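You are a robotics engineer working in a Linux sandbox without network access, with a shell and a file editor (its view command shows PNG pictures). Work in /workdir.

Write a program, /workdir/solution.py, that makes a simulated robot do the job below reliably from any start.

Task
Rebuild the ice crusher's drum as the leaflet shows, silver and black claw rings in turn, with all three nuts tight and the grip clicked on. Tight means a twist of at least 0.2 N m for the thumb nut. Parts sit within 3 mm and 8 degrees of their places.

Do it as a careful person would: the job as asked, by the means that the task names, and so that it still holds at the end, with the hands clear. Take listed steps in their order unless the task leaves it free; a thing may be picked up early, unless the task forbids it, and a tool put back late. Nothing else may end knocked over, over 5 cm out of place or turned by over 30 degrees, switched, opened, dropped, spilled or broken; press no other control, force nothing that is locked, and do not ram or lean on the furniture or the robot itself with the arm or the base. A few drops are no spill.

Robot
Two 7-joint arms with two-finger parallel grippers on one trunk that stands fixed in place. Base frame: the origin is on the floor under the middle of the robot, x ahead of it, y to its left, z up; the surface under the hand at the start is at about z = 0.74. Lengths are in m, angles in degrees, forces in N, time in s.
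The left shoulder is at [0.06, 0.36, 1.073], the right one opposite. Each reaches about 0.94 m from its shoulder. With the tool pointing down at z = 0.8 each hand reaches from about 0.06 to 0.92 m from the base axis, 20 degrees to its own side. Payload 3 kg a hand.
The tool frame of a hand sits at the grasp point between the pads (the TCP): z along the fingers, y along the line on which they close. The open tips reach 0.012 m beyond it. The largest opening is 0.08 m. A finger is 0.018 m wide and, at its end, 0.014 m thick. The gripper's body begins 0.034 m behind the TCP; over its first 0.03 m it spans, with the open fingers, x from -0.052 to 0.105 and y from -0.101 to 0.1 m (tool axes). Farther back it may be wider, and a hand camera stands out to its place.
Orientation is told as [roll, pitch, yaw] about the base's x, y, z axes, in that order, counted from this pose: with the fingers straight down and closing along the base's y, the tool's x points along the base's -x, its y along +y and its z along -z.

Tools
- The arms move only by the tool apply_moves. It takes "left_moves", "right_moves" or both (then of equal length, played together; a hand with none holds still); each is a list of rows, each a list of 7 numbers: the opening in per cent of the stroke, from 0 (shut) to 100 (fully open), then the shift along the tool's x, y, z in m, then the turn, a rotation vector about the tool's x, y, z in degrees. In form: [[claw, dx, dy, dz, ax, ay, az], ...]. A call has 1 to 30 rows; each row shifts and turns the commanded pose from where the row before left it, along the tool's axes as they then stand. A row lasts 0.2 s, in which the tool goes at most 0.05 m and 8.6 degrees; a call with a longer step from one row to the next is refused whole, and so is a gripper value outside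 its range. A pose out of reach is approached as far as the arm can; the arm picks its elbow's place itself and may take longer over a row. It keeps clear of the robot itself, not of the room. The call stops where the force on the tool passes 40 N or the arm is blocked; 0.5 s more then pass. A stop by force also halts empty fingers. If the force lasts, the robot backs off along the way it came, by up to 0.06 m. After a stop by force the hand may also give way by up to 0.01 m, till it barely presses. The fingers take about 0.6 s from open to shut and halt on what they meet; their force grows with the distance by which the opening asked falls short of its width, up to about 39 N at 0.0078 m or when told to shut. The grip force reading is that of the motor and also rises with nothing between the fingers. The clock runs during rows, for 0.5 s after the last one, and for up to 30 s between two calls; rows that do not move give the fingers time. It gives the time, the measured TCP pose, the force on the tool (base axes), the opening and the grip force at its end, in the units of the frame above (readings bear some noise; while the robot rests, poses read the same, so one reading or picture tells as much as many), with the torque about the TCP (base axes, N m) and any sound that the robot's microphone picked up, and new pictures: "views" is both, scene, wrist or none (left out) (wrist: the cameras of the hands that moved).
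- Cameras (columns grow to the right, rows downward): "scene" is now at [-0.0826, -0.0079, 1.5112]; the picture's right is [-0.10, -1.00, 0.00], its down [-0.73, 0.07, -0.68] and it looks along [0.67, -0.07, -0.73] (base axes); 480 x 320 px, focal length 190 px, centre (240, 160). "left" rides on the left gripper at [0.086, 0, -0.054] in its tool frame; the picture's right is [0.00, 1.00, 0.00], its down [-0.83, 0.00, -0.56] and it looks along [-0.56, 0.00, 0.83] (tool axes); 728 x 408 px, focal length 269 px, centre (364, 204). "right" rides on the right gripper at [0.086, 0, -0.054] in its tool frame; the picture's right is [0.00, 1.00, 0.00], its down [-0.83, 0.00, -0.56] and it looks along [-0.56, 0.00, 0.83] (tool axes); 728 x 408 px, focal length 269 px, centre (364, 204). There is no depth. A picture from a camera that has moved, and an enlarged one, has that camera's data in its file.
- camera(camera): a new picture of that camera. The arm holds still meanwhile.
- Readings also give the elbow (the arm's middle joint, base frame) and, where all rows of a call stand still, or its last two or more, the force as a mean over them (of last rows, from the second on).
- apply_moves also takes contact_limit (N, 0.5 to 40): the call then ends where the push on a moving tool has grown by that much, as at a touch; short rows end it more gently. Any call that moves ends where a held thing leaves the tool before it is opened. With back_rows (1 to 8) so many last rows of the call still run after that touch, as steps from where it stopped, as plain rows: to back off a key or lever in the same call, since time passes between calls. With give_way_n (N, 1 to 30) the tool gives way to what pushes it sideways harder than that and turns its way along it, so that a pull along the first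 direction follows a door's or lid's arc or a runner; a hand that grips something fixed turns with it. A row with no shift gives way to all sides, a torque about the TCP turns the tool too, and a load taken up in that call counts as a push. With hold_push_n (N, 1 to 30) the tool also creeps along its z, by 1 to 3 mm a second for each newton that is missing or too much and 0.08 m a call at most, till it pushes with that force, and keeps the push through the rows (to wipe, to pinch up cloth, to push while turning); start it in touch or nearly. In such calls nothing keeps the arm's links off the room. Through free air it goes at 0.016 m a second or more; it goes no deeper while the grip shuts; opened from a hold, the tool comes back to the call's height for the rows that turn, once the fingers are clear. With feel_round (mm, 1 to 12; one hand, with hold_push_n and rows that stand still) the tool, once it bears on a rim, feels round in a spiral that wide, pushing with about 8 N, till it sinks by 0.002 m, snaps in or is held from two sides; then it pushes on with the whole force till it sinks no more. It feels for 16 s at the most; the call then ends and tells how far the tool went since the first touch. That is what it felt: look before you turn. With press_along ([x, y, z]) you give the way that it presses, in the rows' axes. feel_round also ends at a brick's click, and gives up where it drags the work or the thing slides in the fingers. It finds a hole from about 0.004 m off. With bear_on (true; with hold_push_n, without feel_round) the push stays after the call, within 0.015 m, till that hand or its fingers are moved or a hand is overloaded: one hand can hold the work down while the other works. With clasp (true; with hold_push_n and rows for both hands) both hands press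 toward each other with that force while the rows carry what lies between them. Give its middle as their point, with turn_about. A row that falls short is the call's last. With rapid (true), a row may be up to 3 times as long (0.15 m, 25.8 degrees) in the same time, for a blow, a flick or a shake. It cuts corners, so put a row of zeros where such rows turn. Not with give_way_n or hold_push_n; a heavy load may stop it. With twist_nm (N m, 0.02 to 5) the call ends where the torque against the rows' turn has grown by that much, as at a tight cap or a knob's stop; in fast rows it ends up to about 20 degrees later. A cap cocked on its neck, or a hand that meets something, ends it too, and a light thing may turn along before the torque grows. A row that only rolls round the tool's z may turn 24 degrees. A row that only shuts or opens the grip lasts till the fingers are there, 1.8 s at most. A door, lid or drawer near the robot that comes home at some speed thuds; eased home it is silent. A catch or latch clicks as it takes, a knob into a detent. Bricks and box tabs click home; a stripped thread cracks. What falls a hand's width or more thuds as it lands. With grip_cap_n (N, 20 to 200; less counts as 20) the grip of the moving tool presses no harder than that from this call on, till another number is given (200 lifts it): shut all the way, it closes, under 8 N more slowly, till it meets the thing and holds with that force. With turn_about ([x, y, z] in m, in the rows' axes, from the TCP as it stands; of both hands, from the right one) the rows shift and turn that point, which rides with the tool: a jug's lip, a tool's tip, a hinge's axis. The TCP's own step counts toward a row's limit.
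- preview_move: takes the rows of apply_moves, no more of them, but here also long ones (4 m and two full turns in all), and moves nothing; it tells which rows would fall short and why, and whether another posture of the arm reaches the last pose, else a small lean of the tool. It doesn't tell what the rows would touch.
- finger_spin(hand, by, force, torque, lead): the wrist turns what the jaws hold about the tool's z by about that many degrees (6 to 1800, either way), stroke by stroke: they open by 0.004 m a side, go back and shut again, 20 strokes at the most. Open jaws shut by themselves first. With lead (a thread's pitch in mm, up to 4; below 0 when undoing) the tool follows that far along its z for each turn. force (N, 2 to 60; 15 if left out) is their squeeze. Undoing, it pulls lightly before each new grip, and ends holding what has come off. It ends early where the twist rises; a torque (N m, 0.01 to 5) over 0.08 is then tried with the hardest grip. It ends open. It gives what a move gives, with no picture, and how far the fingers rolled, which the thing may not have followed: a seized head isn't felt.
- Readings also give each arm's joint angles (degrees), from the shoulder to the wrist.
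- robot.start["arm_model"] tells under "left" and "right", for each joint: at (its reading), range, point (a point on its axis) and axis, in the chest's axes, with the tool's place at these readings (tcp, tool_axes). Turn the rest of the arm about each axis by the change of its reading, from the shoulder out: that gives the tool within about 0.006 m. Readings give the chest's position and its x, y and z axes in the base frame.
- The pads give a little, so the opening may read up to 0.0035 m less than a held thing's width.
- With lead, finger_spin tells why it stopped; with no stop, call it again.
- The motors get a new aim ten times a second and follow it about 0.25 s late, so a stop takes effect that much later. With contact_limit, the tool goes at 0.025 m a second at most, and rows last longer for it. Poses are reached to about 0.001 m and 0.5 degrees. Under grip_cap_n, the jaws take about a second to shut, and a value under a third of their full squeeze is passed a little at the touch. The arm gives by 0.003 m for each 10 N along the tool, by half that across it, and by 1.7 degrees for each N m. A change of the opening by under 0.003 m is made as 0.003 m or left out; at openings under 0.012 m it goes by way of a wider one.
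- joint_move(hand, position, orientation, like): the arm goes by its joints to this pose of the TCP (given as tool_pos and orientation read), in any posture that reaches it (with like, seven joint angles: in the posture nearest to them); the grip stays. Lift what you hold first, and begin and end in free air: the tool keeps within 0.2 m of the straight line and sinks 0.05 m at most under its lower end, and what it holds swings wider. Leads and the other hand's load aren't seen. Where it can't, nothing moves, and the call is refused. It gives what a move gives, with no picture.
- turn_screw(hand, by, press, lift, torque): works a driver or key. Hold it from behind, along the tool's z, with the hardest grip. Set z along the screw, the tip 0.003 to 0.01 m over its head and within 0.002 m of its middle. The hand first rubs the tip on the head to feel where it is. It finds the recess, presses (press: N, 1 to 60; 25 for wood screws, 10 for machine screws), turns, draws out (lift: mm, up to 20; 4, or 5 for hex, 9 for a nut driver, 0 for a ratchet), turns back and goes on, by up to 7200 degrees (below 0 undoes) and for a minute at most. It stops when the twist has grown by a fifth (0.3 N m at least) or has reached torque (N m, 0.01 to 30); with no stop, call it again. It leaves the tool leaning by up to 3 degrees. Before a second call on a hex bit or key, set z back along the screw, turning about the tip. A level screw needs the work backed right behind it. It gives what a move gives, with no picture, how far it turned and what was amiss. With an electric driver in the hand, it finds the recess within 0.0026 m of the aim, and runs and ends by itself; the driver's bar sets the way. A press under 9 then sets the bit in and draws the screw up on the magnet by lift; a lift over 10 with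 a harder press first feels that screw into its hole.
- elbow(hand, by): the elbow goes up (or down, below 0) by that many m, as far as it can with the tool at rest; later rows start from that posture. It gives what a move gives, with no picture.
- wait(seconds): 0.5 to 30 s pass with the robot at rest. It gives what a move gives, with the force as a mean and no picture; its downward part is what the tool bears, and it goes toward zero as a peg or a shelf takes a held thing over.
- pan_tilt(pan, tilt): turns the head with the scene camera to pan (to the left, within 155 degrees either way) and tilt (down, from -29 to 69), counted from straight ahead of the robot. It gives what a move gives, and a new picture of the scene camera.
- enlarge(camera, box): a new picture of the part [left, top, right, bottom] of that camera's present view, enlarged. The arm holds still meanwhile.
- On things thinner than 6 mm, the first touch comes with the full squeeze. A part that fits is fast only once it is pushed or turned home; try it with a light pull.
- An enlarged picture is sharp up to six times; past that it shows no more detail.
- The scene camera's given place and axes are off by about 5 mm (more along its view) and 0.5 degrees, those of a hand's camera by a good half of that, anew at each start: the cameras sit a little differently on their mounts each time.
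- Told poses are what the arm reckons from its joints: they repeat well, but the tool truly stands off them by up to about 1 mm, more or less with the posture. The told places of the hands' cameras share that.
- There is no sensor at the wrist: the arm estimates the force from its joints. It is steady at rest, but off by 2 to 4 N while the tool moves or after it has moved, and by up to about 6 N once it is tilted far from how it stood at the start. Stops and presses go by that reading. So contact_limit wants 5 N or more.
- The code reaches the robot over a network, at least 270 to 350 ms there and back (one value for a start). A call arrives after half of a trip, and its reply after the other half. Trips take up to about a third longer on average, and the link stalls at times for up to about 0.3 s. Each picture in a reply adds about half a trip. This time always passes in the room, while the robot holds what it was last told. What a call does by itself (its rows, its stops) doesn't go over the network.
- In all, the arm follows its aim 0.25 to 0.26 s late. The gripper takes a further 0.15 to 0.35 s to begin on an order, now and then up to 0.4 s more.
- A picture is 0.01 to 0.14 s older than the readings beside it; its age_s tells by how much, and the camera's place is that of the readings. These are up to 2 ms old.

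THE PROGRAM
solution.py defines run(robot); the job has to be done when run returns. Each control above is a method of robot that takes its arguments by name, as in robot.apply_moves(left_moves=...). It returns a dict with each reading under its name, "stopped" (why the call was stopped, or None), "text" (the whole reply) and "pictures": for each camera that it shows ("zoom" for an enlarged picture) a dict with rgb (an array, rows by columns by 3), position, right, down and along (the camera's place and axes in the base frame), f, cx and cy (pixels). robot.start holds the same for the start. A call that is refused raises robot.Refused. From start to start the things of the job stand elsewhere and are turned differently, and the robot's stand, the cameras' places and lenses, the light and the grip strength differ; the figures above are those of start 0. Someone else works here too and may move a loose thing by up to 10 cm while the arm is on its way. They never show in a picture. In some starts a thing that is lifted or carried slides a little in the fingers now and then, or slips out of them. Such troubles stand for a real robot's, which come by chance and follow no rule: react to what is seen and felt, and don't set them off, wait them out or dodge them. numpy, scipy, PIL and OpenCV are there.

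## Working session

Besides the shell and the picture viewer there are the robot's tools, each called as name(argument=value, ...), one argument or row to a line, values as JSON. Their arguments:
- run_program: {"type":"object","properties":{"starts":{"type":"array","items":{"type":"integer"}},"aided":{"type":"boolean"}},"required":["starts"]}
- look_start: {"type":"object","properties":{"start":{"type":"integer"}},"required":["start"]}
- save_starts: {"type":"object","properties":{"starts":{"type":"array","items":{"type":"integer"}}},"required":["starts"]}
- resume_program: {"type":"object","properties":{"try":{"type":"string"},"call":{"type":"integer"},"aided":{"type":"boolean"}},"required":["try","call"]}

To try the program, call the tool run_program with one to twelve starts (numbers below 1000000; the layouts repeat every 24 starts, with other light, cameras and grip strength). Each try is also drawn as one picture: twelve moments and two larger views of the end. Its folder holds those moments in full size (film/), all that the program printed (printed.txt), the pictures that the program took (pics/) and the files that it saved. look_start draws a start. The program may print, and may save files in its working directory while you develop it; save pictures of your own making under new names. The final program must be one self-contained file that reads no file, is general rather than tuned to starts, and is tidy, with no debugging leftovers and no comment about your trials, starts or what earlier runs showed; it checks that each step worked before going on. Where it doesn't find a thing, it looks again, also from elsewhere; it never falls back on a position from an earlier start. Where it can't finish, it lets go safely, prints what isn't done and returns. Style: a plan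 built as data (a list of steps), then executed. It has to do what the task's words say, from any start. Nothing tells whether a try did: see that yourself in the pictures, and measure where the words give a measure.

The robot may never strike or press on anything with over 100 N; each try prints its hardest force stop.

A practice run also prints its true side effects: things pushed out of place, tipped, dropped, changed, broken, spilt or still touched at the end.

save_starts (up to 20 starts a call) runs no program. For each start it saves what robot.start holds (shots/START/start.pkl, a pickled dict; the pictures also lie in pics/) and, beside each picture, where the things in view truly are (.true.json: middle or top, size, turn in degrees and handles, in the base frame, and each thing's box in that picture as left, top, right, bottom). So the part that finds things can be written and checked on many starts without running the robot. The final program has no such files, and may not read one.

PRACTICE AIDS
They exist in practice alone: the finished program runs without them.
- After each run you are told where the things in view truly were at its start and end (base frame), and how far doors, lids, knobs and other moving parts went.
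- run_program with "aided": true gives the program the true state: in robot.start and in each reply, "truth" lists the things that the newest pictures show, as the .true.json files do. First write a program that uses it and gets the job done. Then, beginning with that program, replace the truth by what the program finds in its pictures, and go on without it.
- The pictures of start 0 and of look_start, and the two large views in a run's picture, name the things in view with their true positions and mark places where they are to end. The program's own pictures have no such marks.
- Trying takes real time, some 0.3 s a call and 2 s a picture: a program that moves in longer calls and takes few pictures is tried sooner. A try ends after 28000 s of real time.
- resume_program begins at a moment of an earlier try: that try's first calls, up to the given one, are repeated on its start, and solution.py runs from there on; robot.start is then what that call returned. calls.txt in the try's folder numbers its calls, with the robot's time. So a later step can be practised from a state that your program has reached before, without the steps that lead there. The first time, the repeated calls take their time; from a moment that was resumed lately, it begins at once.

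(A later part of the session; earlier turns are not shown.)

```bash
cd /workdir; cat src/c_parts.py src/d_hand.py
```

```text
# ---------------------------------------------------------------- the parts

def ring_shape(phase):
    claw = np.array([(6.25, 11.45), (7.95, 19.6), (3.1, 29.0), (-8.25, 33.2), (-5.2, 24.6), (-5.85, 10.8)])
    star = np.vstack([claw @ turn("z", phase + a)[:2, :2].T for a in range(0, 360, 60)])
    return Shape([prism(star, 0, 5), lathe([(5, 13.05), (13.4, 13.05), (14, 12.45)])],
                 [lathe([(0, 9.4), (0.8, 8.5), (14, 8.5)], 6, 30)])


def rod_holes(x, top):
    return [lathe([(0, 5.4), (0.8, 4.6), (top, 4.6)], at=(x, y)) for y in (-30, 30)]


def comb_shape():
    tooth = rounded([(-8, 15.8, 0), (-30.7, 4, 1), (-30.7, -3.9, 1), (-8, -9.7, 0)])
    return Shape([prism(box(-8, 8, -38, 38, 6.1), 0, 14), prism(tooth, 6.9, 11.6)], rod_holes(0, 14))


def plate_shape():
    half = [(56, 39, 6.2), (38, 39, 4.2), (38, 20, 4.2), (-20, 20, 10)]
    outline = rounded(half + [(x, -y, r) for x, y, r in half[::-1]])
    return Shape([prism(outline, 0, 10)], rod_holes(47, 10) + [lathe([(0, 10.3), (10, 10.3)])])


def bush_shape():
    return Shape([lathe([(-9, 9), (-8, 10), (0, 10)]), lathe([(0, 14), (13, 14)])],
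                 [lathe([(-9, 7.3), (-8.1, 6.4), (13, 6.4)])])


def nut_shape():
    return Shape([lathe([(0, 12.6), (1.1, 13.7), (10.9, 13.7), (12, 12.6)])], [lathe([(0, 4.35), (12, 4.35)])])


def crank_shape():
    arm = rounded([(-9, 7.2, 0), (-89.6, 8.9, 8.1), (-89.6, -8.9, 8.1), (-9, -7.2, 0)])
    return Shape([prism(arm, 0, 9), lathe([(0, 12), (18, 12)]), lathe([(9, 4), (27.3, 4), (29.7, 2.5)], at=(-80, 0))],
                 [lathe([(0, 6.37), (18, 6.37)], 4, 45)])


def grip_shape():
    return Shape([lathe([(0, 9), (3.6, 10.8), (4.8, 11), (33, 11), (34.6, 10.7), (40, 8)])], [lathe([(0, 5.3), (1, 4.3), (22, 4.3)])])


def base_shape():
    rods = [lathe([(0, 4), (103.8, 4), (105.5, 3)], at=(47, y)) for y in (-30, 30)]
    shaft = [lathe([(0, 8.1), (82, 8.1), (84, 6.65)], 6, 30), lathe([(84, 6), (106.8, 6), (107.8, 5)]),
             lathe([(107.8, 5.87), (125.4, 5.87)], 4, 45), lathe([(125.4, 4), (135.8, 4), (137.5, 3)])]
    return Shape([prism(box(-54.8, 69.7, -49.6, 49.6, 1.5), -14, 0), *rods, *shaft], cell=0.6)


def pads_shape(opening):
    """Both finger ends, drawn with z along the closing line."""
    side = rounded([(8.8, -12, 4.6), (8.8, 5.45, 0), (-8.8, 5.45, 0), (-8.8, -12, 4.6)])
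    slab = lambda outline, a, b: [prism(outline, *np.sort(sign * (opening / MM / 2 + np.array([a, b])))) for sign in (1, -1)]
    return Shape(slab(side, 0, 9.5) + slab(side, 9.5, 14.3), blank=slab(box(-10, 10, 5.2, 8), 8.5, 16))


def finger_shape(pad):
    """The finger on the tool's +y side, from its pad's face; with pad False, only what lies behind the pad."""
    stem = [(-36, box(-11, 11, 14, 26.5)), (-21, box(-11, 11, 14, 26.5)), (-5, box(-9.5, 9.5, 7.5, 15))]
    end = [(-6, box(-9.4, 9.4, -0.5, 15)), (9, box(-9.4, 9.4, -0.5, 15)), (12.6, box(-7, 7, -0.5, 15))]
    return Shape([stem, end] if pad else [stem], cell=0.5, spacing=50)


FINGER, FINGER_STEM = finger_shape(True), finger_shape(False)
PADS_IN_TOOL = pose([[1, 0, 0], [0, 0, 1], [0, -1, 0]])
BASE = base_shape()
CLEATS = Shape([prism(box(*sides), -14, -8) for sides in (
    (-40, 55, 51, 57), (-40, 55, -57, -51), (-62, -56, -40, 40), (71.5, 77.5, -40, 40))], cell=1.0)


# ---------------------------------------------------------------- a hand

DOWN = pose(np.diag([-1.0, 1.0, -1.0]))
CAMERA_IN_TOOL = pose(Rotation.from_matrix([[0, -0.8268, -0.5625], [1, 0, 0], [0, -0.5625, 0.8268]]).as_matrix(),
                      (0.086, 0, -0.054))
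STROKE = 0.08
WRIST, REACH = 0.21, 0.808      # how far the wrist is behind the TCP, and how far it gets from the shoulder
FELL_SHORT = "it fell short"
EASY_JOINTS, EASY_SPANS = np.array([(0, 15, 0, 100, 0, 90, -45), (120, 90, 40, 65, 150, 70, 150)])


class Trouble(Exception):
    """A step did not go as it should."""


class Refusal(Trouble):
    """The robot did not take a call."""


def upright(at, spin=0.0, lean=(0, 0, 0)):
    """A tool pose: pointing down, spun about the vertical, then leaned by a rotation vector (degrees)."""
    return pose(Rotation.from_rotvec(lean, degrees=True).as_matrix(), at) @ turn("z", spin) @ DOWN


def spin_and_lean(T):
    axis = np.cross(-UP, T[:3, 2])
    lean = unit(axis) * angle(-UP, T[:3, 2])
    level = Rotation.from_rotvec(-lean, degrees=True).as_matrix() @ T[:3, :3]
    return heading(-level[:, 0]), lean


BODY = np.array([(-22, 22, -101, 101, -64, -34), (-32, 32, -104, 104, -130, -64), (-53, -22, -16, 16, -90, -44),
                 (22, 69, -22, 22, -110, -50), (69, 105, -22, 22, -110, -36), (-50, 50, -50, 50, -230, -110)]) * MM
FINGER_BOXES = np.array([(-9, 9, 0, 14.5, -6, 9), (-6, 6, 0, 14.5, 9, 12), (-10, 10, 7, 21, -14, -5),
                         (-11, 11, 10, 27, -36, -14)]) * MM
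FINGER_END = np.array(list(product((-9, 9), (0, 14.5), (3, 11)))) * MM


def hand_boxes(opening):
    """The hand as boxes in its tool frame, each a lower and an upper corner."""
    finger = FINGER_BOXES + np.array([0, 0, 1, 1, 0, 0]) * opening / 2
    boxes = np.vstack([BODY, finger, finger[:, [0, 1, 3, 2, 4, 5]] * (1, 1, -1, -1, 1, 1)])
    return boxes[:, ::2], boxes[:, 1::2]


def clearance(tool, opening, points, sweep=0.0, far=0.02):
    """How far the points keep from a hand that has come so far along its axis; below 0 inside it."""
    low, high = hand_boxes(opening)
    low, local, room = low - (0, 0, sweep), put(inv(tool), points), far
    for group in (slice(0, len(BODY)), slice(len(BODY), None)):
        near = local[((local > low[group].min(0) - far) & (local < high[group].max(0) + far)).all(1), None]
        beyond = np.maximum(low[group] - near, near - high[group])
        room = (np.linalg.norm(np.maximum(beyond, 0), axis=2) + np.minimum(beyond.max(2), 0)).min(initial=room)
    return room


def hand_points(opening):
    """Points on the faces of the gripper, in its tool frame."""
    faces = []
    for low, high in zip(*hand_boxes(opening)):
        spacing = 4 * MM if low[2] > -0.04 else 8 * MM
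        axes = [np.linspace(a, b, int((b - a) / spacing) + 2) for a, b in zip(low, high)]
        grid = np.stack(np.meshgrid(*axes), -1).reshape(-1, 3)
        faces.append(grid[((grid == low) | (grid == high)).any(1) & (grid[:, 2] > -0.13)])
    return np.vstack(faces)


class Hand:
    """One arm with its gripper and camera."""

    def __init__(self, robot, side):
        self.robot, self.side = robot, side
        self.sign = 1 if side == "left" else -1
        self.chest, self.model = np.array(robot.start["chest position"]), robot.start["arm_model"][side]
        self.shoulder = self.chest + self.model["point"][0]
        self.rest, self.mount, self.clicked = upright((0.40, 0.42 * self.sign, 1.03)), np.eye(4), False
        self.load = None        # the part last taken, with its pose in the tool's frame
        self.heights = []       # at which this hand's camera has seen the base
        self.offering = False   # whether it points sideways, toward the other hand
        self.read(robot.start)
        self.aim, self.opening = self.pose.copy(), STROKE
        picture = robot.start["pictures"][side]
        self.lens = {name: picture[name] for name in ("f", "cx", "cy")}
        self.frame = np.array(picture["rgb"].shape[1::-1])

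    def call(self, control, **arguments):
        try:
            return getattr(self.robot, control)(**arguments)
        except self.robot.Refused as refusal:
            raise Refusal(f"{control} was refused: {refusal}") from None

    def read(self, reply):
        value = lambda name: reply[f"{self.side}_{name}"]
        self.reply = reply
        self.pose = pose(Rotation.from_euler("xyz", value("orientation"), degrees=True).as_matrix(),
                         value("tool_pos")) @ DOWN
        self.width, self.force = value("grip_width"), np.array(value("ft_force"))
        self.joints = np.array(value("joint angles"))
        self.clicked |= bool(re.search(r"heard:.*(snap|click)", reply["text"]))
        return reply

    @property
    def holding(self):
        return self.opening == 0 and self.width > 4 * MM

    @property
    def carried(self):
        """Where the held part is."""
        return self.pose @ self.load.pose

    @property
    def parked(self):
        return apart(self.aim, self.rest)[0] < 0.02

    def unwound(self, T, bias=0.0):
        """T's spin, counted so that the wrist reaches it without passing its stop."""
        middle = heading(T[:3, 3] - self.shoulder) - 45 * self.sign + bias
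        return middle + wrap(spin_and_lean(T)[0] - middle)

    def strain(self, T):
        """How near the wrist's stop this pose is: 0 in mid range, 1 at the stop."""
        return abs(self.unwound(T) - heading(T[:3, 3] - self.shoulder) + 45 * self.sign) / 164

    def stretch(self, T):
        """How near the end of the arm's reach this pose is: 0 well within it, 1 at the end."""
        return max(0.0, np.linalg.norm(put(T, (0, 0, -WRIST)) - self.shoulder) - REACH + 0.038) / 0.038

    def effort(self, T):
        return self.strain(T) ** 2 + self.stretch(T) ** 2

    def tool_at(self, joints):
        turns = Rotation.from_rotvec(self.model["axis"] * (joints - self.model["at"])[:, None], degrees=True).as_matrix()
        T = shift(*self.chest)
        for point, R in zip(self.model["point"], turns):
            T = T @ pose(R, point - R @ point)
        return T @ pose(np.transpose(self.model["tool_axes"]), self.model["tcp"])

    def posture(self, T):
        """The cost and the joint angles of the easiest way to hold this pose: elbow up, far from the stops."""
        def misfit(joints):
            return np.r_[gap(self.tool_at(joints), T) * np.repeat((200, 40), 3), ((joints - EASY_JOINTS) / EASY_SPANS) ** 2]

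        fits = [least_squares(misfit, EASY_JOINTS + (0, 0, 0, 0, 0, 0, roll), bounds=np.transpose(self.model["range"]),
                              x_scale=30, ftol=1e-3, max_nfev=40) for roll in (-90, 90)]
        best = min(fits, key=lambda fit: fit.cost)
        return best.cost, best.x

    def path(self, goals, step, turn_step):
        """Poses from the present aim through the goals, with lean and spin changing evenly."""
        poses, spin = [self.aim], self.unwound(self.aim, self.sign * (self.joints[6] + 45) / 2)
        for goal in goals:
            distance, degrees = apart(poses[-1], goal)
            first = np.r_[poses[-1][:3, 3], spin, spin_and_lean(poses[-1])[1]]
            spin = self.unwound(goal) if degrees > 30 else spin + wrap(spin_and_lean(goal)[0] - spin)
            change = np.r_[goal[:3, 3], spin, spin_and_lean(goal)[1]] - first
            swing = abs(change[3]) + np.linalg.norm(change[4:])
            for t in np.linspace(0, 1, int(np.ceil(max(distance / step, swing / turn_step) - 1e-6)) + 1)[1:]:
                now = first + t * change
                poses.append(upright(now[:3], now[3], now[4:]))
        return poses

    def rows(self, goals, step, turn_step):
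        poses = self.path(goals, step, turn_step)
        changes = [inv(a) @ b for a, b in zip(poses, poses[1:])] or [np.eye(4)]
        return np.array([[100 * self.opening / STROKE, *T[:3, 3], *np.degrees(rotvec(T))] for T in changes]).tolist()

    def still(self, count):
        return [[100 * self.opening / STROKE] + [0.0] * 6] * count

    def reaches(self, *goals):
        """Whether the arm can follow this path from where it stands."""
        try:
            reply = self.robot.preview_move(**{self.side + "_moves": self.rows(goals, 0.3, 45)[:30]})
        except self.robot.Refused:
            return False
        return "every row is in reach" in reply["text"]

    def send(self, rows, **options):
        for first in range(0, len(rows), 30):
            reply = self.read(self.call("apply_moves", **{self.side + "_moves": rows[first:first + 30]}, **options))
            if reply["stopped"]:
                break
        return reply["stopped"]

    def move(self, *goals, opening=None, step=0.04, settle=0, **options):
        """Go through the goals; returns why the move was stopped, or None."""
        if opening is not None:
            self.opening = float(np.clip(opening, 0, STROKE))
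        for leg in [goals] if options else [goals, goals[-1:]]:
            stopped = self.send(self.rows(leg, step, 8.0) + self.still(settle), **options)
            distance, degrees = apart(self.pose, goals[-1])
            if not stopped and distance < 2.5 * MM and degrees < 2:
                drifted = settle and not options and distance > 1 * MM
                self.aim = nudged(goals[-1], gap(self.pose, goals[-1]) * (0.8 if drifted else 0.25))
                return None
            line = self.path(leg, 0.4 * MM, 1.0) if "row's line" in (stopped or "") else [self.pose]
            self.aim = min(line, key=lambda T: apart(T, self.pose)[0]).copy()
            if stopped:
                return stopped
        return FELL_SHORT

    def sweep(self, *goals, opening=None):
        """A long move through free air, in stages with the elbow lifted after each; returns as move does."""
        poses = self.path(goals, 0.039, 7.8)
        turns = [angle(a[:3, 2], b[:3, 2]) + apart(a, b)[1] / 4 for a, b in zip(poses, poses[1:])]
        stages = np.cumsum([0, *turns]) // 34
        for stage in np.unique(stages):
            stopped = self.move(*np.array(poses)[stages == stage], opening=opening, settle=1)
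            if stopped and stopped != FELL_SHORT:
                break
            self.lift_elbow()
        return stopped

    def swing(self, goal, joints):
        """Go by the joints to this pose, in the posture nearest to these angles; returns as move does."""
        orientation = Rotation.from_matrix((goal @ DOWN)[:3, :3]).as_euler("xyz", degrees=True)
        reply = self.read(self.call("joint_move", hand=self.side, position=goal[:3, 3].tolist(),
                                    orientation=orientation.tolist(), like=joints.tolist()))
        self.aim = self.pose.copy()
        return reply["stopped"]

    def push(self, newtons, *goals, **options):
        """Press straight down with this force, for a moment or while going slowly through the goals."""
        stopped = self.send(self.rows(goals, 1 * MM, 1.0) if goals else self.still(8), hold_push_n=newtons,
                            press_along=(-UP @ self.pose[:3, :3]).tolist(), **options)
        aim, give = goals[-1] if goals else self.aim, (self.force[2] - 3) * 0.8 * MM
        self.aim = self.pose.copy() if stopped else shift(z=self.pose[2, 3] - give - aim[2, 3]) @ aim

    def spin(self, degrees, pitch, torque):
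        """Turn the nut between the fingers along its thread; tells whether the twist ended that."""
        reply = self.read(self.call("finger_spin", hand=self.side, by=degrees, force=40, torque=torque,
                                    lead=float(np.copysign(pitch / MM, degrees))))
        self.aim = self.pose.copy()
        self.opening = 0.0 if reply[self.side + "_finger_force"] > 10 else min(self.width, STROKE)
        return bool(re.search("twist|too hard", reply["stopped"] or ""))

    def lift_elbow(self):
        """Turning the wrist swings the elbow aside, where it could meet a wall or bring the shoulder to its stop."""
        outward = self.sign * (self.reply[self.side + "_elbow"][1] - self.shoulder[1])
        if outward > 0.07 or abs(self.joints[2]) > 25 and angle(self.pose[:3, 2], -UP) < 50:
            self.read(self.call("elbow", hand=self.side, by=0.25))

    def jaws(self, opening):
        self.opening = float(np.clip(opening, 0, STROKE))
        self.send(self.still(1))
        return self.width

    def fingers(self, finger=FINGER, tool=None):
        tool = self.pose if tool is None else tool
        return [(finger, tool @ turn("z", a) @ shift(y=self.width / 2)) for a in (0, 180)]

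    def look(self, points=None, blocks=(), zoom=6.0):
        """A picture from the hand's camera, enlarged as far as it still holds the points."""
        if points is None:
            picture = self.call("camera", camera=self.side)["pictures"][self.side]
        else:
            local = put(inv(self.pose @ CAMERA_IN_TOOL @ self.mount), points)
            pixels = local[:, :2] / np.maximum(local[:, 2:], 0.02) * self.lens["f"] + (self.lens["cx"], self.lens["cy"])
            low, high = np.clip(pixels.min(0), 0, self.frame), np.clip(pixels.max(0), 0, self.frame)
            half = self.frame / 2 * np.clip(((high - low) / self.frame).max(), 1 / zoom, 1)
            centre = np.clip((low + high) / 2, half, self.frame - half)
            corners = [int(round(v)) for v in (*(centre - half), *(centre + half))]
            picture = self.call("enlarge", camera=self.side, box=corners)["pictures"]["zoom"]
        view = View(picture, self.mount)
        view.tool = view.told @ inv(CAMERA_IN_TOOL)
        view.blocks = [*blocks, *self.fingers(tool=view.tool)]
        return view

    def look_at(self, shape, T, margin, blocks=()):
        return self.look(put(T, shape.corners(margin)), blocks)

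    def calibrate(self):
        """Find how the camera truly sits on the hand from a picture of the finger ends; tells whether that worked."""
        pads = pads_shape(self.jaws(0.036))
        self.mount = np.eye(4)
        view = self.look_at(pads, self.pose @ PADS_IN_TOOL, 10 * MM)
        view.camera, view.blocks = CAMERA_IN_TOOL, self.fingers(FINGER_STEM, np.eye(4))
        starts = [aligned(pads, shift(*CAMERA_IN_TOOL[:3, 2] * depth) @ PADS_IN_TOOL, [view], (12, 10, 0), step=0.5)
                  for depth in np.arange(-15, 16, 2.5) * MM]
        fit = max((Fit(pads, start, [view], spread(4, 0.3), (1.5, 0.7, 0.4), prior=PADS_IN_TOOL, most=300)
                   for start in starts), key=lambda f: f.score)
        self.mount = inv(CAMERA_IN_TOOL) @ PADS_IN_TOOL @ inv(fit.pose) @ CAMERA_IN_TOOL
        return fit.score > 0.55
```

```bash
cd /workdir; cat src/e_find.py src/f_grasp.py
```

```text
# ---------------------------------------------------------------- finding parts

TABLE, MAT, NEST = 0.740, 0.012, 0.011
CELL, LEVEL, BINS = 1.25 * MM, 4 * MM, 8
SIDES = unit(np.c_[np.vstack([(0.001, 0.0013), ngon(0.45, 8, 20)]), np.ones(9)])
LEVEL_POSE, UPSIDE_DOWN, ON_SIDE = np.eye(4), turn("x", 180), turn("x", 90)


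def tilts(degrees, directions):
    return [turn("z", a) @ turn("x", d) @ turn("z", -a) for d in degrees for a in directions]


def propped(period):
    """Every tilt, about 25 degrees apart, for a shape with this symmetry."""
    return [T for d in range(22, 170, 23) for T in tilts([d], np.arange(0, period, 26 / np.sin(np.radians(d))))]


class Stencil:
    """A shape in one lie on a level plane: its pose, some inner points, and the spins that make a difference."""

    def __init__(self, shape, lie, period):
        T = shift(*-put(lie, shape.middle)) @ lie
        self.shape, self.pose = shape, shift(z=-put(T, shape.points)[:, 2].min()) @ T
        inner, period = put(self.pose, shape.bulk), period if abs(lie[2, 2]) > 0.999 else 360
        inner = inner[inner[:, 2] < 25 * MM]
        self.inner = inner[np.linspace(0, len(inner) - 1, 14).astype(int)[1:-1]]
        self.reach = np.linalg.norm(put(self.pose, shape.points)[:, :2], axis=1).max()
        self.spins = np.linspace(0, period, int(np.ceil(np.radians(period) * self.reach / (2.6 * MM))), endpoint=False)

    @lru_cache(maxsize=None)
    def edges(self, side):
        """Edge points that show from one of the SIDES, and their directions."""
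        index = self.shape.outline(put(inv(self.pose), 10 * SIDES[side]))
        points, tangents = put(self.pose, self.shape.points[index]), self.shape.tangents[index] @ self.pose[:3, :3].T
        keep = (np.abs(tangents[:, 2]) < 0.8) & (points[:, 2] < 70 * MM)
        points, directions = points[keep], np.arctan2(tangents[keep, 1], tangents[keep, 0])
        chosen = scattered(np.c_[points / self.reach, np.cos(2 * directions), np.sin(2 * directions)], 48)
        return points[chosen], directions[chosen]


class Kind:
    """A sort of part.

    period is its symmetry about its own axis, lies lists the ways it may rest with the likelier ones first,
    twins are turns that a picture may confuse with the true pose, and tint bounds its colour against the mat's,
    as log2 of red to green, blue to green, and green.
    """

    def __init__(self, name, shape, period, sure, tint, lies, twins=()):
        self.name, self.shape, self.period, self.sure, self.lies = name, shape, period, sure, [*lies, propped(period)]
        self.tint, self.twins = np.array(tint).T, [LEVEL_POSE, *twins]

    @lru_cache(maxsize=None)
    def stencils(self, stage):
        return [Stencil(self.shape, lie, self.period) for lie in self.lies[stage]]


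ROUND, EIGHT_WAYS = 1e-3, range(0, 360, 45)
METAL, TEAL = [(-0.1, 0.6), (-0.6, 0.2), (-1.3, 2)], [(-1.2, -0.1), (-0.4, 0.1), (-3, -0.2)]
SILVER, BLACK = ring_shape(30), ring_shape(0)
STAND = Kind("base", BASE, 360, 1.0, TEAL, [[LEVEL_POSE], [], []],
             [about(BASE.middle, turn("z", a)) for a in (-6, -3, 3, 6, 174, 177, 180, 183, 186)])
PLATE = Kind("top plate", plate_shape(), 360, 1.1, TEAL, [[LEVEL_POSE], tilts([14], EIGHT_WAYS), []])
CRANK = Kind("crank", crank_shape(), 360, 1.05, METAL,
             [[LEVEL_POSE], tilts([9], (90, 270)) + tilts([18], EIGHT_WAYS), tilts([90], (0, 180))])
COMB = Kind("comb", comb_shape(), 360, 1.2, METAL, [[LEVEL_POSE], tilts([18], EIGHT_WAYS), [UPSIDE_DOWN, turn("y", 90)]],
            [turn("z", 180), about((0, 0, 0.007), UPSIDE_DOWN)])
RING = Kind("ring", BLACK, 60, 0.85, [(-0.3, 0.9), (-0.9, 0.5), (-6, 2)],
            [[LEVEL_POSE], tilts([18], (0, 30)), [UPSIDE_DOWN] + tilts([158], (0, 30))])
NUT = Kind("nut", nut_shape(), ROUND, 1.4, [(0.8, 5), (-1, 0.5), (-4, 1)], [[LEVEL_POSE], tilts([25, 45, 65], [0]), [ON_SIDE]])
BUSH = Kind("bush", bush_shape(), ROUND, 1.35, [(0, 1.3), (-3, -0.15), (-2.5, 2)],
            [[LEVEL_POSE, UPSIDE_DOWN], tilts([25, 45, 135, 155], [0]), tilts([70, 90], [0])],
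            [about((0, 0, 0.002), UPSIDE_DOWN)])
GRIP = Kind("grip", grip_shape(), ROUND, 1.35, [(-0.4, 0.7), (-0.7, 0.4), (-7, -0.6)],
            [[ON_SIDE], tilts([68, 112], [0]), [LEVEL_POSE, UPSIDE_DOWN]], [about((0, 0, 0.02), UPSIDE_DOWN)])


class Sheet:
    """A view's edge directions and colours on level planes at and above a place, less the edges of the given parts."""

    def __init__(self, view, place, extents, parts):
        self.view, self.floor, self.rim = view, place[2], int(0.1 / CELL)
        axes = [middle + np.arange(-extent, extent, CELL) for middle, extent in zip(place, extents)]
        self.spots = np.stack(np.meshgrid(*axes, indexing="ij"), -1)
        self.planes, self.tints, self.side = {}, {}, view.eye - place if max(extents) < 0.2 else UP
        things = [(part.shape, part.pose) for part in parts] + [(CLEATS, part.pose) for part in parts if part.kind is STAND]
        outlines = [put(T, Edges(shape, T, view, 0, most=2000).points) for shape, T in things]
        self.explained = cv2.GaussianBlur(view.covered(np.vstack([np.zeros((0, 3)), *outlines]), 1), (0, 0), 0.8) * 255

    def pixels(self, level):
        height = np.full((*self.spots.shape[:2], 1), self.floor + level * LEVEL)
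        return self.view.project(np.concatenate([self.spots, height], -1))

    def edges(self, level):
        if level not in self.planes:
            pixels = self.pixels(level)
            field = edge_field(sample(self.view.smooth(0.7), pixels), 0.7) * self.view.within(pixels)[..., None]
            known = edge_field(sample(self.explained, pixels), 1.0)
            field *= np.clip(1.3 - 2 * (unit(field) * known).sum(2, keepdims=True), 0, 1).astype(np.float32)
            self.planes[level] = [np.pad((100 * field @ np.float32([np.cos(a), -np.sin(a)])).astype(np.int16), self.rim)
                                  for a in np.arange(BINS) * 2 * np.pi / BINS]
        return self.planes[level]

    def tinted(self, kind):
        if kind not in self.tints:
            colours = sample(self.view.colours, self.pixels(2))
            fits = ((colours > kind.tint[0]) & (colours < kind.tint[1])).all(2)
            self.tints[kind] = np.pad(200 * (fits.astype(np.int16) - 1), self.rim)
        return self.tints[kind]

    def matches(self, kind, stage, most):
        """The best places, as (score, pose), for this kind in each lie of one stage."""
        rows, columns = self.spots.shape[:2]
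        for stencil in kind.stencils(stage):
            best, best_spin = np.zeros((rows, columns), np.int16), np.zeros((rows, columns))
            for spin in stencil.spins:
                points, directions = stencil.edges((put(turn("z", spin), SIDES) @ self.side).argmax())
                cells = np.rint(put(turn("z", spin), np.vstack([points, stencil.inner]))[:, :2] / CELL).astype(int) + self.rim
                bins = np.rint((directions + np.radians(spin)) / np.pi * BINS).astype(int) % BINS
                layers = [self.edges(level)[k] for level, k in zip(np.rint(points[:, 2] / LEVEL).astype(int), bins)]
                layers += [self.tinted(kind)] * len(stencil.inner)
                total = np.zeros_like(best)
                for layer, (i, j) in zip(layers, cells):
                    total += layer[i:i + rows, j:j + columns]
                best_spin[total > best] = spin
                np.maximum(best, total, out=best)
            for _ in range(most):
                i, j = np.unravel_index(best.argmax(), best.shape)
                if best[i, j] > 700:
                    yield best[i, j] / 4800, shift(*self.spots[i, j], self.floor) @ turn("z", best_spin[i, j]) @ stencil.pose
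                cv2.circle(best, (int(j), int(i)), int(12 * MM / CELL), 0, -1)


class Part:
    """A part as it was seen."""

    def __init__(self, kind, T, shape=None, merit=0.0):
        self.kind, self.pose, self.shape, self.merit, self.darkest = kind, T, shape or kind.shape, merit, 0.0

    @property
    def middle(self):
        return put(self.pose, self.shape.middle)

    def shade(self, view):
        """How bright a ring's claws are against the mat."""
        claws = ngon(0.021, 6, 27 + 30 * (self.shape is SILVER)) @ np.eye(2, 3) + 0.004 * UP
        return np.median(sample(view.colours, view.project(put(self.pose, claws)))[:, 2])

    def dye(self, black):
        """Make this a black or a silver ring: their claws stand differently to the bore."""
        shape = BLACK if black else SILVER
        if self.kind is RING and shape is not self.shape:
            self.pose, self.shape = self.pose @ turn("z", 30), shape

    def points(self):
        return put(self.pose, np.vstack([self.shape.bulk, self.shape.points[::5]]))

    @property
    def foot(self):
        points = put(self.pose, self.shape.points)
        return points[points[:, 2].argmin()]

    def settle(self):
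        """Stand the part on the table or on the mat. A round one is spun till its x axis is level."""
        foot = self.foot[2]
        if foot < TABLE + MAT + 5 * MM:
            self.pose = shift(z=TABLE + MAT * (foot > TABLE + MAT / 2) - foot) @ self.pose
        if self.kind.period == ROUND:
            across = np.cross(UP, self.pose[:3, 2])
            self.pose = self.pose @ turn("z", heading((across if across @ across > 0.02 else (1, 0, 0)) @ self.pose[:3, :3]))

    def overlaps(self, other):
        if np.linalg.norm(self.middle - other.middle) > self.shape.radius + other.shape.radius:
            return False
        distances = cKDTree(other.points() * (1, 1, 0.4)).query(self.points() * (1, 1, 0.4))[0]
        cleat = other.kind is STAND and self.middle[2] < other.pose[2, 3] - 2 * MM and (distances < NEST).mean() > 0.7
        return cleat or (distances < 1.8 * MM).mean() > 0.35


def clear_views(views, point):
    """The views that show the point, the nearest first."""
    showing = [view for view in views if view.within(view.project(point), 15) and not view.blocked(point[None])[0]]
    return sorted(showing, key=lambda view: np.linalg.norm(view.eye - point))


def levelled(T, pivot, may_lie=True):
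    """T turned about the pivot till its axis is upright or, if it may and that is nearer, level."""
    axis = T[:3, 2]
    aim = unit(axis * (1, 1, 0) if may_lie and abs(axis[2]) < 0.7 else np.copysign(UP, axis[2]))
    return about(pivot, pose(Rotation.align_vectors([aim], [axis])[0].as_matrix())) @ T


def best_lie(shape, starts, views, ranges, reaches):
    """The best fit from any of the starts. A tilted pose has to fit clearly better than a level one."""
    def fitted(T, tilt):
        start = aligned(shape, T, views, ranges, step=reaches[0] / 2.5)
        return Fit(shape, start, views, spread(5, tilt, 6, ranges[2] + 0.4), reaches, most=200)

    free = max((fitted(T, 0.4 if shape is BASE and T is not starts[0] else 7) for T in starts), key=lambda fit: fit.score)
    level = levelled(free.pose, put(free.pose, shape.middle))
    if apart(level, free.pose)[1] > 16:
        return free
    return max(fitted(level, 0.4), free, key=lambda fit: fit.score - 0.05 * (fit is free))


def three_views(views, point):
    """The nearest view of the point and two from farther off; none if fewer than two show it."""
    showing = clear_views(views, point)
    return [showing[0], *showing[1:5][-2:]] if len(showing) > 1 else []


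def resting(part, others):
    """Whether the part lies on the table, on the mat or on one of the others."""
    height = part.foot[2] - TABLE
    touches = (cKDTree(other.points()).query(part.points())[0].min() < 5 * MM for other in others)
    return height > -6 * MM and (height < MAT + 7 * MM or any(touches))


def confirmed(kind, T, likeness, views, others):
    """The part that a match stands for, with its pose fitted to the nearest views; None if they don't bear it out."""
    near = three_views(views, put(T, kind.shape.middle))
    if not near:
        return None
    fit = best_lie(kind.shape, [T @ twin for twin in kind.twins], near, (6, 6, 8), (3, 2, 1.2))
    part = Part(kind, fit.pose, merit=fit.score + likeness - 0.5 * (fit.score < 0.45))
    if part.foot[2] > TABLE + MAT + 4 * MM:
        part.merit = min(part.merit, 0.0)
    return part if fit.score > 0.36 and part.merit > -1.1 and resting(part, others) else None


def scrutinised(part, views, others):
    """A doubtful part fitted anew, from many tilts, to enlarged views; None if they don't bear it out."""
    def rating(fit):
        return np.mean([Fit(shape, fit.pose, [view], spread(1, 1.5), (1.2, 0.6), most=200).score for view in views])

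    shape = part.shape
    starts = [about(part.middle, tilt) @ part.pose @ twin
              for tilt in [LEVEL_POSE, *tilts((20, 42), range(0, 360, 60))] for twin in part.kind.twins]
    fits = [Fit(shape, aligned(shape, T, views, (6, 6, 8), step=1.2), views, spread(5, 10), (4, 2.5, 1.5), most=150) for T in starts]
    fit = best_lie(shape, [max(fits, key=rating).pose], views, (1, 1, 1), (2, 1.2))
    part = Part(part.kind, fit.pose, merit=rating(fit) - 0.42)
    return part if part.merit > 0 and resting(part, others) else None


def searches(views, places):
    """Ever wider searches, each as the stages of lies to try, a penalty, and the views with where to look in them."""
    all_over = [(view, (*put(view.camera, (0, 0, 0.28))[:2], TABLE + MAT / 2), (0.23, 0.28)) for view in views[1::2]]
    near_by = [(view, place, [0.07 if place[2] > TABLE + 0.03 else 0.13] * 2) for place in places
               for view in clear_views(views, np.r_[place[:2], TABLE + 0.17])[:6:2]]
    return [([0], 0.0, all_over), ([1], 0.05, all_over), ([2], 0.15, all_over), ([0, 1, 2], 0.1, near_by), ([3], 0.2, near_by)]


def best_of(candidates, wanted, known):
    found = []
    for part in sorted(filter(None, candidates), key=lambda p: -p.merit):
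        room = sum(other.kind is part.kind for other in found) < wanted.get(part.kind, 0)
        if room and not any(part.overlaps(other) for other in [*found, *known]):
            found.append(part)
    return found


def find_parts(views, wanted, known, earlier, places, look_closer):
    """Up to the wanted number of each kind, apart from the known parts.

    It first looks where the parts were earlier. Odd lies, and the heights of the given places, are tried where needed.
    What stays doubtful is put to the test with look_closer(part, views), which takes these views again, enlarged.
    """
    candidates = [confirmed(part.kind, part.pose @ turn("z", 30 * (part.shape is SILVER)), -0.45, views, [*earlier, *known])
                  for part in earlier if wanted.get(part.kind)]
    found = best_of(candidates, wanted, known)
    for stages, penalty, regions in searches(views, places):
        sure = [part for part in found if part.merit > 0]
        lacking = {kind: count - sum(part.kind is kind for part in sure) for kind, count in wanted.items()}
        matches = {kind: [] for kind in wanted if lacking[kind]}
        for region in regions if matches else ():
            sheet = Sheet(*region, [*sure, *known])
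            for kind, stage in product(matches, stages):
                matches[kind] += sheet.matches(kind, stage, lacking[kind] + 2 + len(stages))
        for kind in matches:
            tried = []
            for likeness, T in sorted(matches[kind], key=lambda match: -match[0]):
                match = Part(kind, T)
                if sum(part.kind is kind for part in sure) == wanted[kind] or len(tried) == 3 * lacking[kind] + 8 * (1 + max(stages)):
                    break
                fresh = sum(np.linalg.norm(match.middle - place) < 0.02 for place in tried) < 3
                if fresh and not any(map(match.overlaps, [*sure, *known])):
                    tried.append(match.middle)
                    candidates.append(confirmed(kind, T, likeness - kind.sure - penalty, views, [*found, *earlier, *known]))
                    found = best_of(candidates, wanted, known)
                    sure = [part for part in found if part.merit > 0]
    for _ in range(8):
        part = next((part for part in found if part.merit <= 0), None)
        if part is not None:
            candidates = [other for other in candidates if other and not (other.kind is part.kind and other.overlaps(part))]
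            close = look_closer(part, three_views(views, part.middle))
            candidates.append(scrutinised(part, close, [other for other in [*found, *known] if other is not part]) if close else None)
            found = best_of(candidates, wanted, known)
    for part in found:
        part.darkest = min(map(part.shade, clear_views(views, part.middle)[:8]), default=0.0)
        part.settle()
    return [part for part in found if part.merit > 0]


def on_blue(view, pixels):
    return (np.abs(sample(view.colours, pixels)) < (0.13, 0.13, 0.9)).all(-1)


def find_mat(views):
    """Points that cover the top of the mat."""
    spots = np.stack(np.meshgrid(np.arange(0.2, 1.1, 2 * MM), np.arange(-0.7, 0.7, 2 * MM), [TABLE + MAT]), -1)[:, :, 0]
    blue, seen = np.zeros(spots.shape[:2]), np.zeros(spots.shape[:2])
    for view in views:
        pixels = view.project(spots)
        near = view.within(pixels) & (np.linalg.norm(spots - view.eye, axis=2) < 0.46)
        blue += near & on_blue(view, pixels)
        seen += near
    mask = cv2.morphologyEx((blue > 0.5 * seen).astype(np.uint8), cv2.MORPH_OPEN, np.ones((7, 7), np.uint8))
    outlines = cv2.findContours(mask, cv2.RETR_EXTERNAL, cv2.CHAIN_APPROX_SIMPLE)[0]
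    if outlines:
        mask[:] = 0
        cv2.fillPoly(mask, [np.rint(cv2.boxPoints(cv2.minAreaRect(max(outlines, key=cv2.contourArea)))).astype(np.int32)], 1)
    return spots[mask > 0]


def stereo(first, second, parts):
    """Points of whatever stands up from the table in two neighbouring views, less the parts and the fingers."""
    if put(inv(first.camera), second.eye)[0] < 0:
        first, second = second, first
    lens = np.array([[first.f, 0, first.centre[0]], [0, first.f, first.centre[1]], [0, 0, 1]])
    between, size = inv(second.camera) @ first.camera, tuple(int(n) for n in first.size)
    *frames, depths = cv2.stereoRectify(lens, None, lens, None, size, between[:3, :3].copy(), between[:3, 3:].copy())[:5]
    maps = [cv2.initUndistortRectifyMap(lens, None, frames[k], frames[k + 2], size, cv2.CV_32FC1) for k in (0, 1)]
    pair = [cv2.copyMakeBorder(cv2.remap(cv2.GaussianBlur(view.rgb, (0, 0), 0.7), *grid, cv2.INTER_LINEAR),
                               0, 0, 144, 0, cv2.BORDER_CONSTANT) for view, grid in zip((first, second), maps)]
    matcher = cv2.StereoSGBM_create(16, 128, 5, P1=600, P2=3600, disp12MaxDiff=1, uniquenessRatio=15,
                                    speckleWindowSize=50, speckleRange=1, mode=cv2.STEREO_SGBM_MODE_HH)
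    disparity = matcher.compute(*pair)[:, 144:].astype(np.float32) / 16
    points = put(first.camera, cv2.reprojectImageTo3D(disparity, depths)[disparity >= 16] @ frames[0])
    points = points[(points[:, 2] > TABLE + MAT + 5 * MM) & (np.linalg.norm(points - first.eye, axis=1) < 0.48)]
    for view in (first, second):
        known = sum(view.covered(np.vstack([put(T, np.vstack([shape.bulk, shape.points])) for shape, T in things]), width)
                    for things, width in ((view.blocks, 25), ([(part.shape, part.pose) for part in parts], 13)))
        points = points[view.within(view.project(points))]
        column, row = view.project(points).astype(int).T
        points = points[known[row, column] == 0]
    return points


def find_clutter(pairs, parts, mat, cell=5 * MM):
    """Points on everything else that stands on the table. Those on the smooth mat and those afloat are false."""
    seen = [np.unique(np.floor(stereo(*pair, parts) / cell), axis=0, return_counts=True) for pair in pairs]
    clouds = [(cells[counts >= 3] + 0.5) * cell for cells, counts in seen]
    points = np.unique(np.vstack(clouds), axis=0)
    witnesses = sum(cKDTree(cloud).query(points)[0] < 2.5 * cell for cloud in clouds if len(cloud))
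    neighbours = cKDTree(points).query_ball_point(points, 4 * cell, return_length=True)
    see_through = sum(view.within(view.project(points)) & on_blue(view, view.project(points)) for view, _ in pairs)
    off_mat = cKDTree(mat[:, :2]).query(points[:, :2])[0] > cell
    points = points[off_mat & (see_through < 2) & ((witnesses >= 2) & (neighbours >= 6) | (neighbours >= 30))]
    tree = cKDTree(points)
    count, thing = connected_components(tree.sparse_distance_matrix(tree, 3 * cell))
    foot, size = np.full(count, np.inf), np.bincount(thing, minlength=count)
    np.minimum.at(foot, thing, points[:, 2] - TABLE)
    return points[((foot < 0.04) | (foot < 0.13) & (size >= 25))[thing]]


# ---------------------------------------------------------------- grasps

class Grasp(NamedTuple):
    tool: np.ndarray    # in the part's frame
    width: float
    lean: float         # between the tool's axis and the part's
    cost: float
    skews: tuple        # by how much the hand may come in turned; the part swings into line as the fingers shut


def pinches(centre, width, spins, cost=0.0, backs=(3, 5, 7, 8, 9.5), skews=(), frame=LEVEL_POSE):
    """Grasps on two opposite faces: spun about the frame's axis, leaned about the closing line, and drawn back (mm)."""
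    tools = [(shift(*np.array(centre) * MM) @ frame @ upright((0, 0, 0), spin) @ turn("y", lean) @ shift(z=-back * MM), back)
             for spin in spins for lean in range(-165, 181, 15) for back in backs]
    return [Grasp(tool, width * MM, round(angle(tool[:3, 2], -UP)), cost + 0.03 * back, (0, *skews)) for tool, back in tools]


def by_faces(centres, thickness):
    """Grasps on top and bottom, for a flat part that stands on its edge."""
    return [grasp for centre in centres for grasp in pinches(centre, thickness, ALONG_Y, 1.5, (3, 7, 10), SLIGHT, ON_SIDE)]


def ring_grasps(phase):
    """By the hub's flats or corners, or across the tips of two claws."""
    return (pinches((0, 0, 11.5), 26, range(30, 360, 60), 0, (7, 8)) + pinches((0, 0, 11.5), 26, range(0, 360, 60), 0.6, (7, 8))
            + pinches((0, 0, 2.5), 68, range(phase + 14, phase + 374, 60), 3.0, (6, 10)))


ALL_ROUND, ALONG_X, ALONG_Y = range(0, 360, 15), (90, 270), (0, 180)
SLIGHT, WIDE = (-15, 15), (-15, 15, -30, 30, -42, 42)
GRASPS = {
    SILVER: ring_grasps(30),
    BLACK: ring_grasps(0),
    COMB.shape: [grasp for x, y, width, spins, cost, skews in (
        (0, -22, 16, ALONG_X, 0.0, SLIGHT), (0, 27, 16, ALONG_X, 0.3, SLIGHT), (0, -28, 16, ALONG_X, 0.5, WIDE[:4]),
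        (0, 33, 16, ALONG_X, 1.5, WIDE[:4]), (0, -34, 16, ALONG_X, 1.5, WIDE[:4]),
        (0, 0, 76, ALONG_Y, 2.0, ()), (-5, 0, 76, ALONG_Y, 2.5, ()), (5, 0, 76, ALONG_Y, 2.5, ()))
        for grasp in pinches((x, y, 7), width, spins, cost, (3, 5, 7, 8, 9.5, 12), skews)]
    + by_faces([(0, y, 7) for y in (-34, -26, 26, 34)], 14),
    PLATE.shape: (pinches((22, 0, 5), 40, ALONG_Y, skews=SLIGHT) + pinches((0, 0, 5), 40, ALONG_Y, 0.5, skews=SLIGHT)
                  + pinches((47, 30, 5), 18, ALONG_X, 1.0, skews=SLIGHT) + pinches((47, -30, 5), 18, ALONG_X, 1.0, skews=SLIGHT)
                  + by_faces([(-14, -14, 5), (-14, 14, 5), (50, 0, 5), (47, -33, 5), (47, 33, 5)], 10)),
    BUSH.shape: pinches((0, 0, 6.5), 28, ALL_ROUND, backs=(5, 7.5, 9.5)),
    NUT.shape: (pinches((0, 0, 6), 26.7, ALL_ROUND, backs=(5, 8, 9.5))
                + pinches((0, 0, 6), 12, ALONG_Y, 1.0, (5, 9.5), SLIGHT, ON_SIDE)),
    CRANK.shape: (pinches((0, 0, 9), 24, ALONG_Y, 0, (5, 8)) + pinches((0, 0, 9), 24, (30, 150, 210, 330), 0.5, (5, 8))
                  + pinches((0, 0, 9), 24, (45, 135, 225, 315), 1.0, (5, 8, 12))
                  + pinches((-24, 0, 4.5), 15.3, ALONG_Y, 2.0, skews=WIDE[:4])
                  + pinches((-50, 0, 4.5), 16.2, ALONG_Y, 3.0, skews=WIDE[:4])
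                  + by_faces([(x, 0, 4.5) for x in (-30, -45, -60)], 9)),
    GRIP.shape: (pinches((0, 0, 12), 22, ALL_ROUND, 0.0, (3.3, 5)) + pinches((0, 0, 29), 22, ALL_ROUND, 0.1, (3.3, 5, 7.5))
                 + pinches((0, 0, 20), 22, ALL_ROUND, 0.3, (3.3, 7.5), WIDE)
                 + pinches((0, 0, 6), 22, ALL_ROUND, 1.0, (3.3, 7.5), WIDE) + pinches((0, 0, 33), 22, ALL_ROUND, 1.0, (7.5,), WIDE)
                 + pinches((0, 0, 20), 40, ALONG_Y, 1.0, (3.3, 7.5, 11), WIDE[:4], ON_SIDE)),
}


class Choice(NamedTuple):
    """A way to take a part, and where it goes from there: home, over to the other hand, or aside. Or a way to push it."""
    part: Part
    hand: Hand
    grasp: Grasp
    skew: float
    play: float
    onward: str
    push: np.ndarray = None

    @property
    def tool(self):
        tool = self.part.pose @ self.grasp.tool
        return about(put(tool, (0, 0, 6 * MM)), turn("z", self.skew)) @ tool if self.skew else tool

    @property
    def opening(self):
        skew = np.radians(abs(self.skew))
        return min(STROKE, (self.grasp.width + 0.018 * np.sin(skew)) / np.cos(skew) + self.play)


def crowding(tool, opening, hazards, most=np.inf):
    """The cost of bringing the open hand to this pose. A hazard is points, and for margins (mm) the cost per mm inside."""
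    cost = 0.0
    for points, margins in hazards:
        room = clearance(tool, opening, points, 0.06) / MM if cost < most else np.inf
        cost += sum(weight * max(0.0, margin - room) for margin, weight in margins.items())
    return cost


def cheapest(options, *surcharges, most=1000.0):
    """Options (cost, thing) in the order of their cost plus surcharges, which are worked out only where needed."""
    heap = [(cost, number, 0) for number, (cost, _) in enumerate(options)]
    heapq.heapify(heap)
    while heap and heap[0][0] < most:
        cost, number, paid = heapq.heappop(heap)
        if paid == len(surcharges):
            yield cost, options[number][1]
        else:
            heapq.heappush(heap, (cost + surcharges[paid](options[number][1]), number, paid + 1))
```

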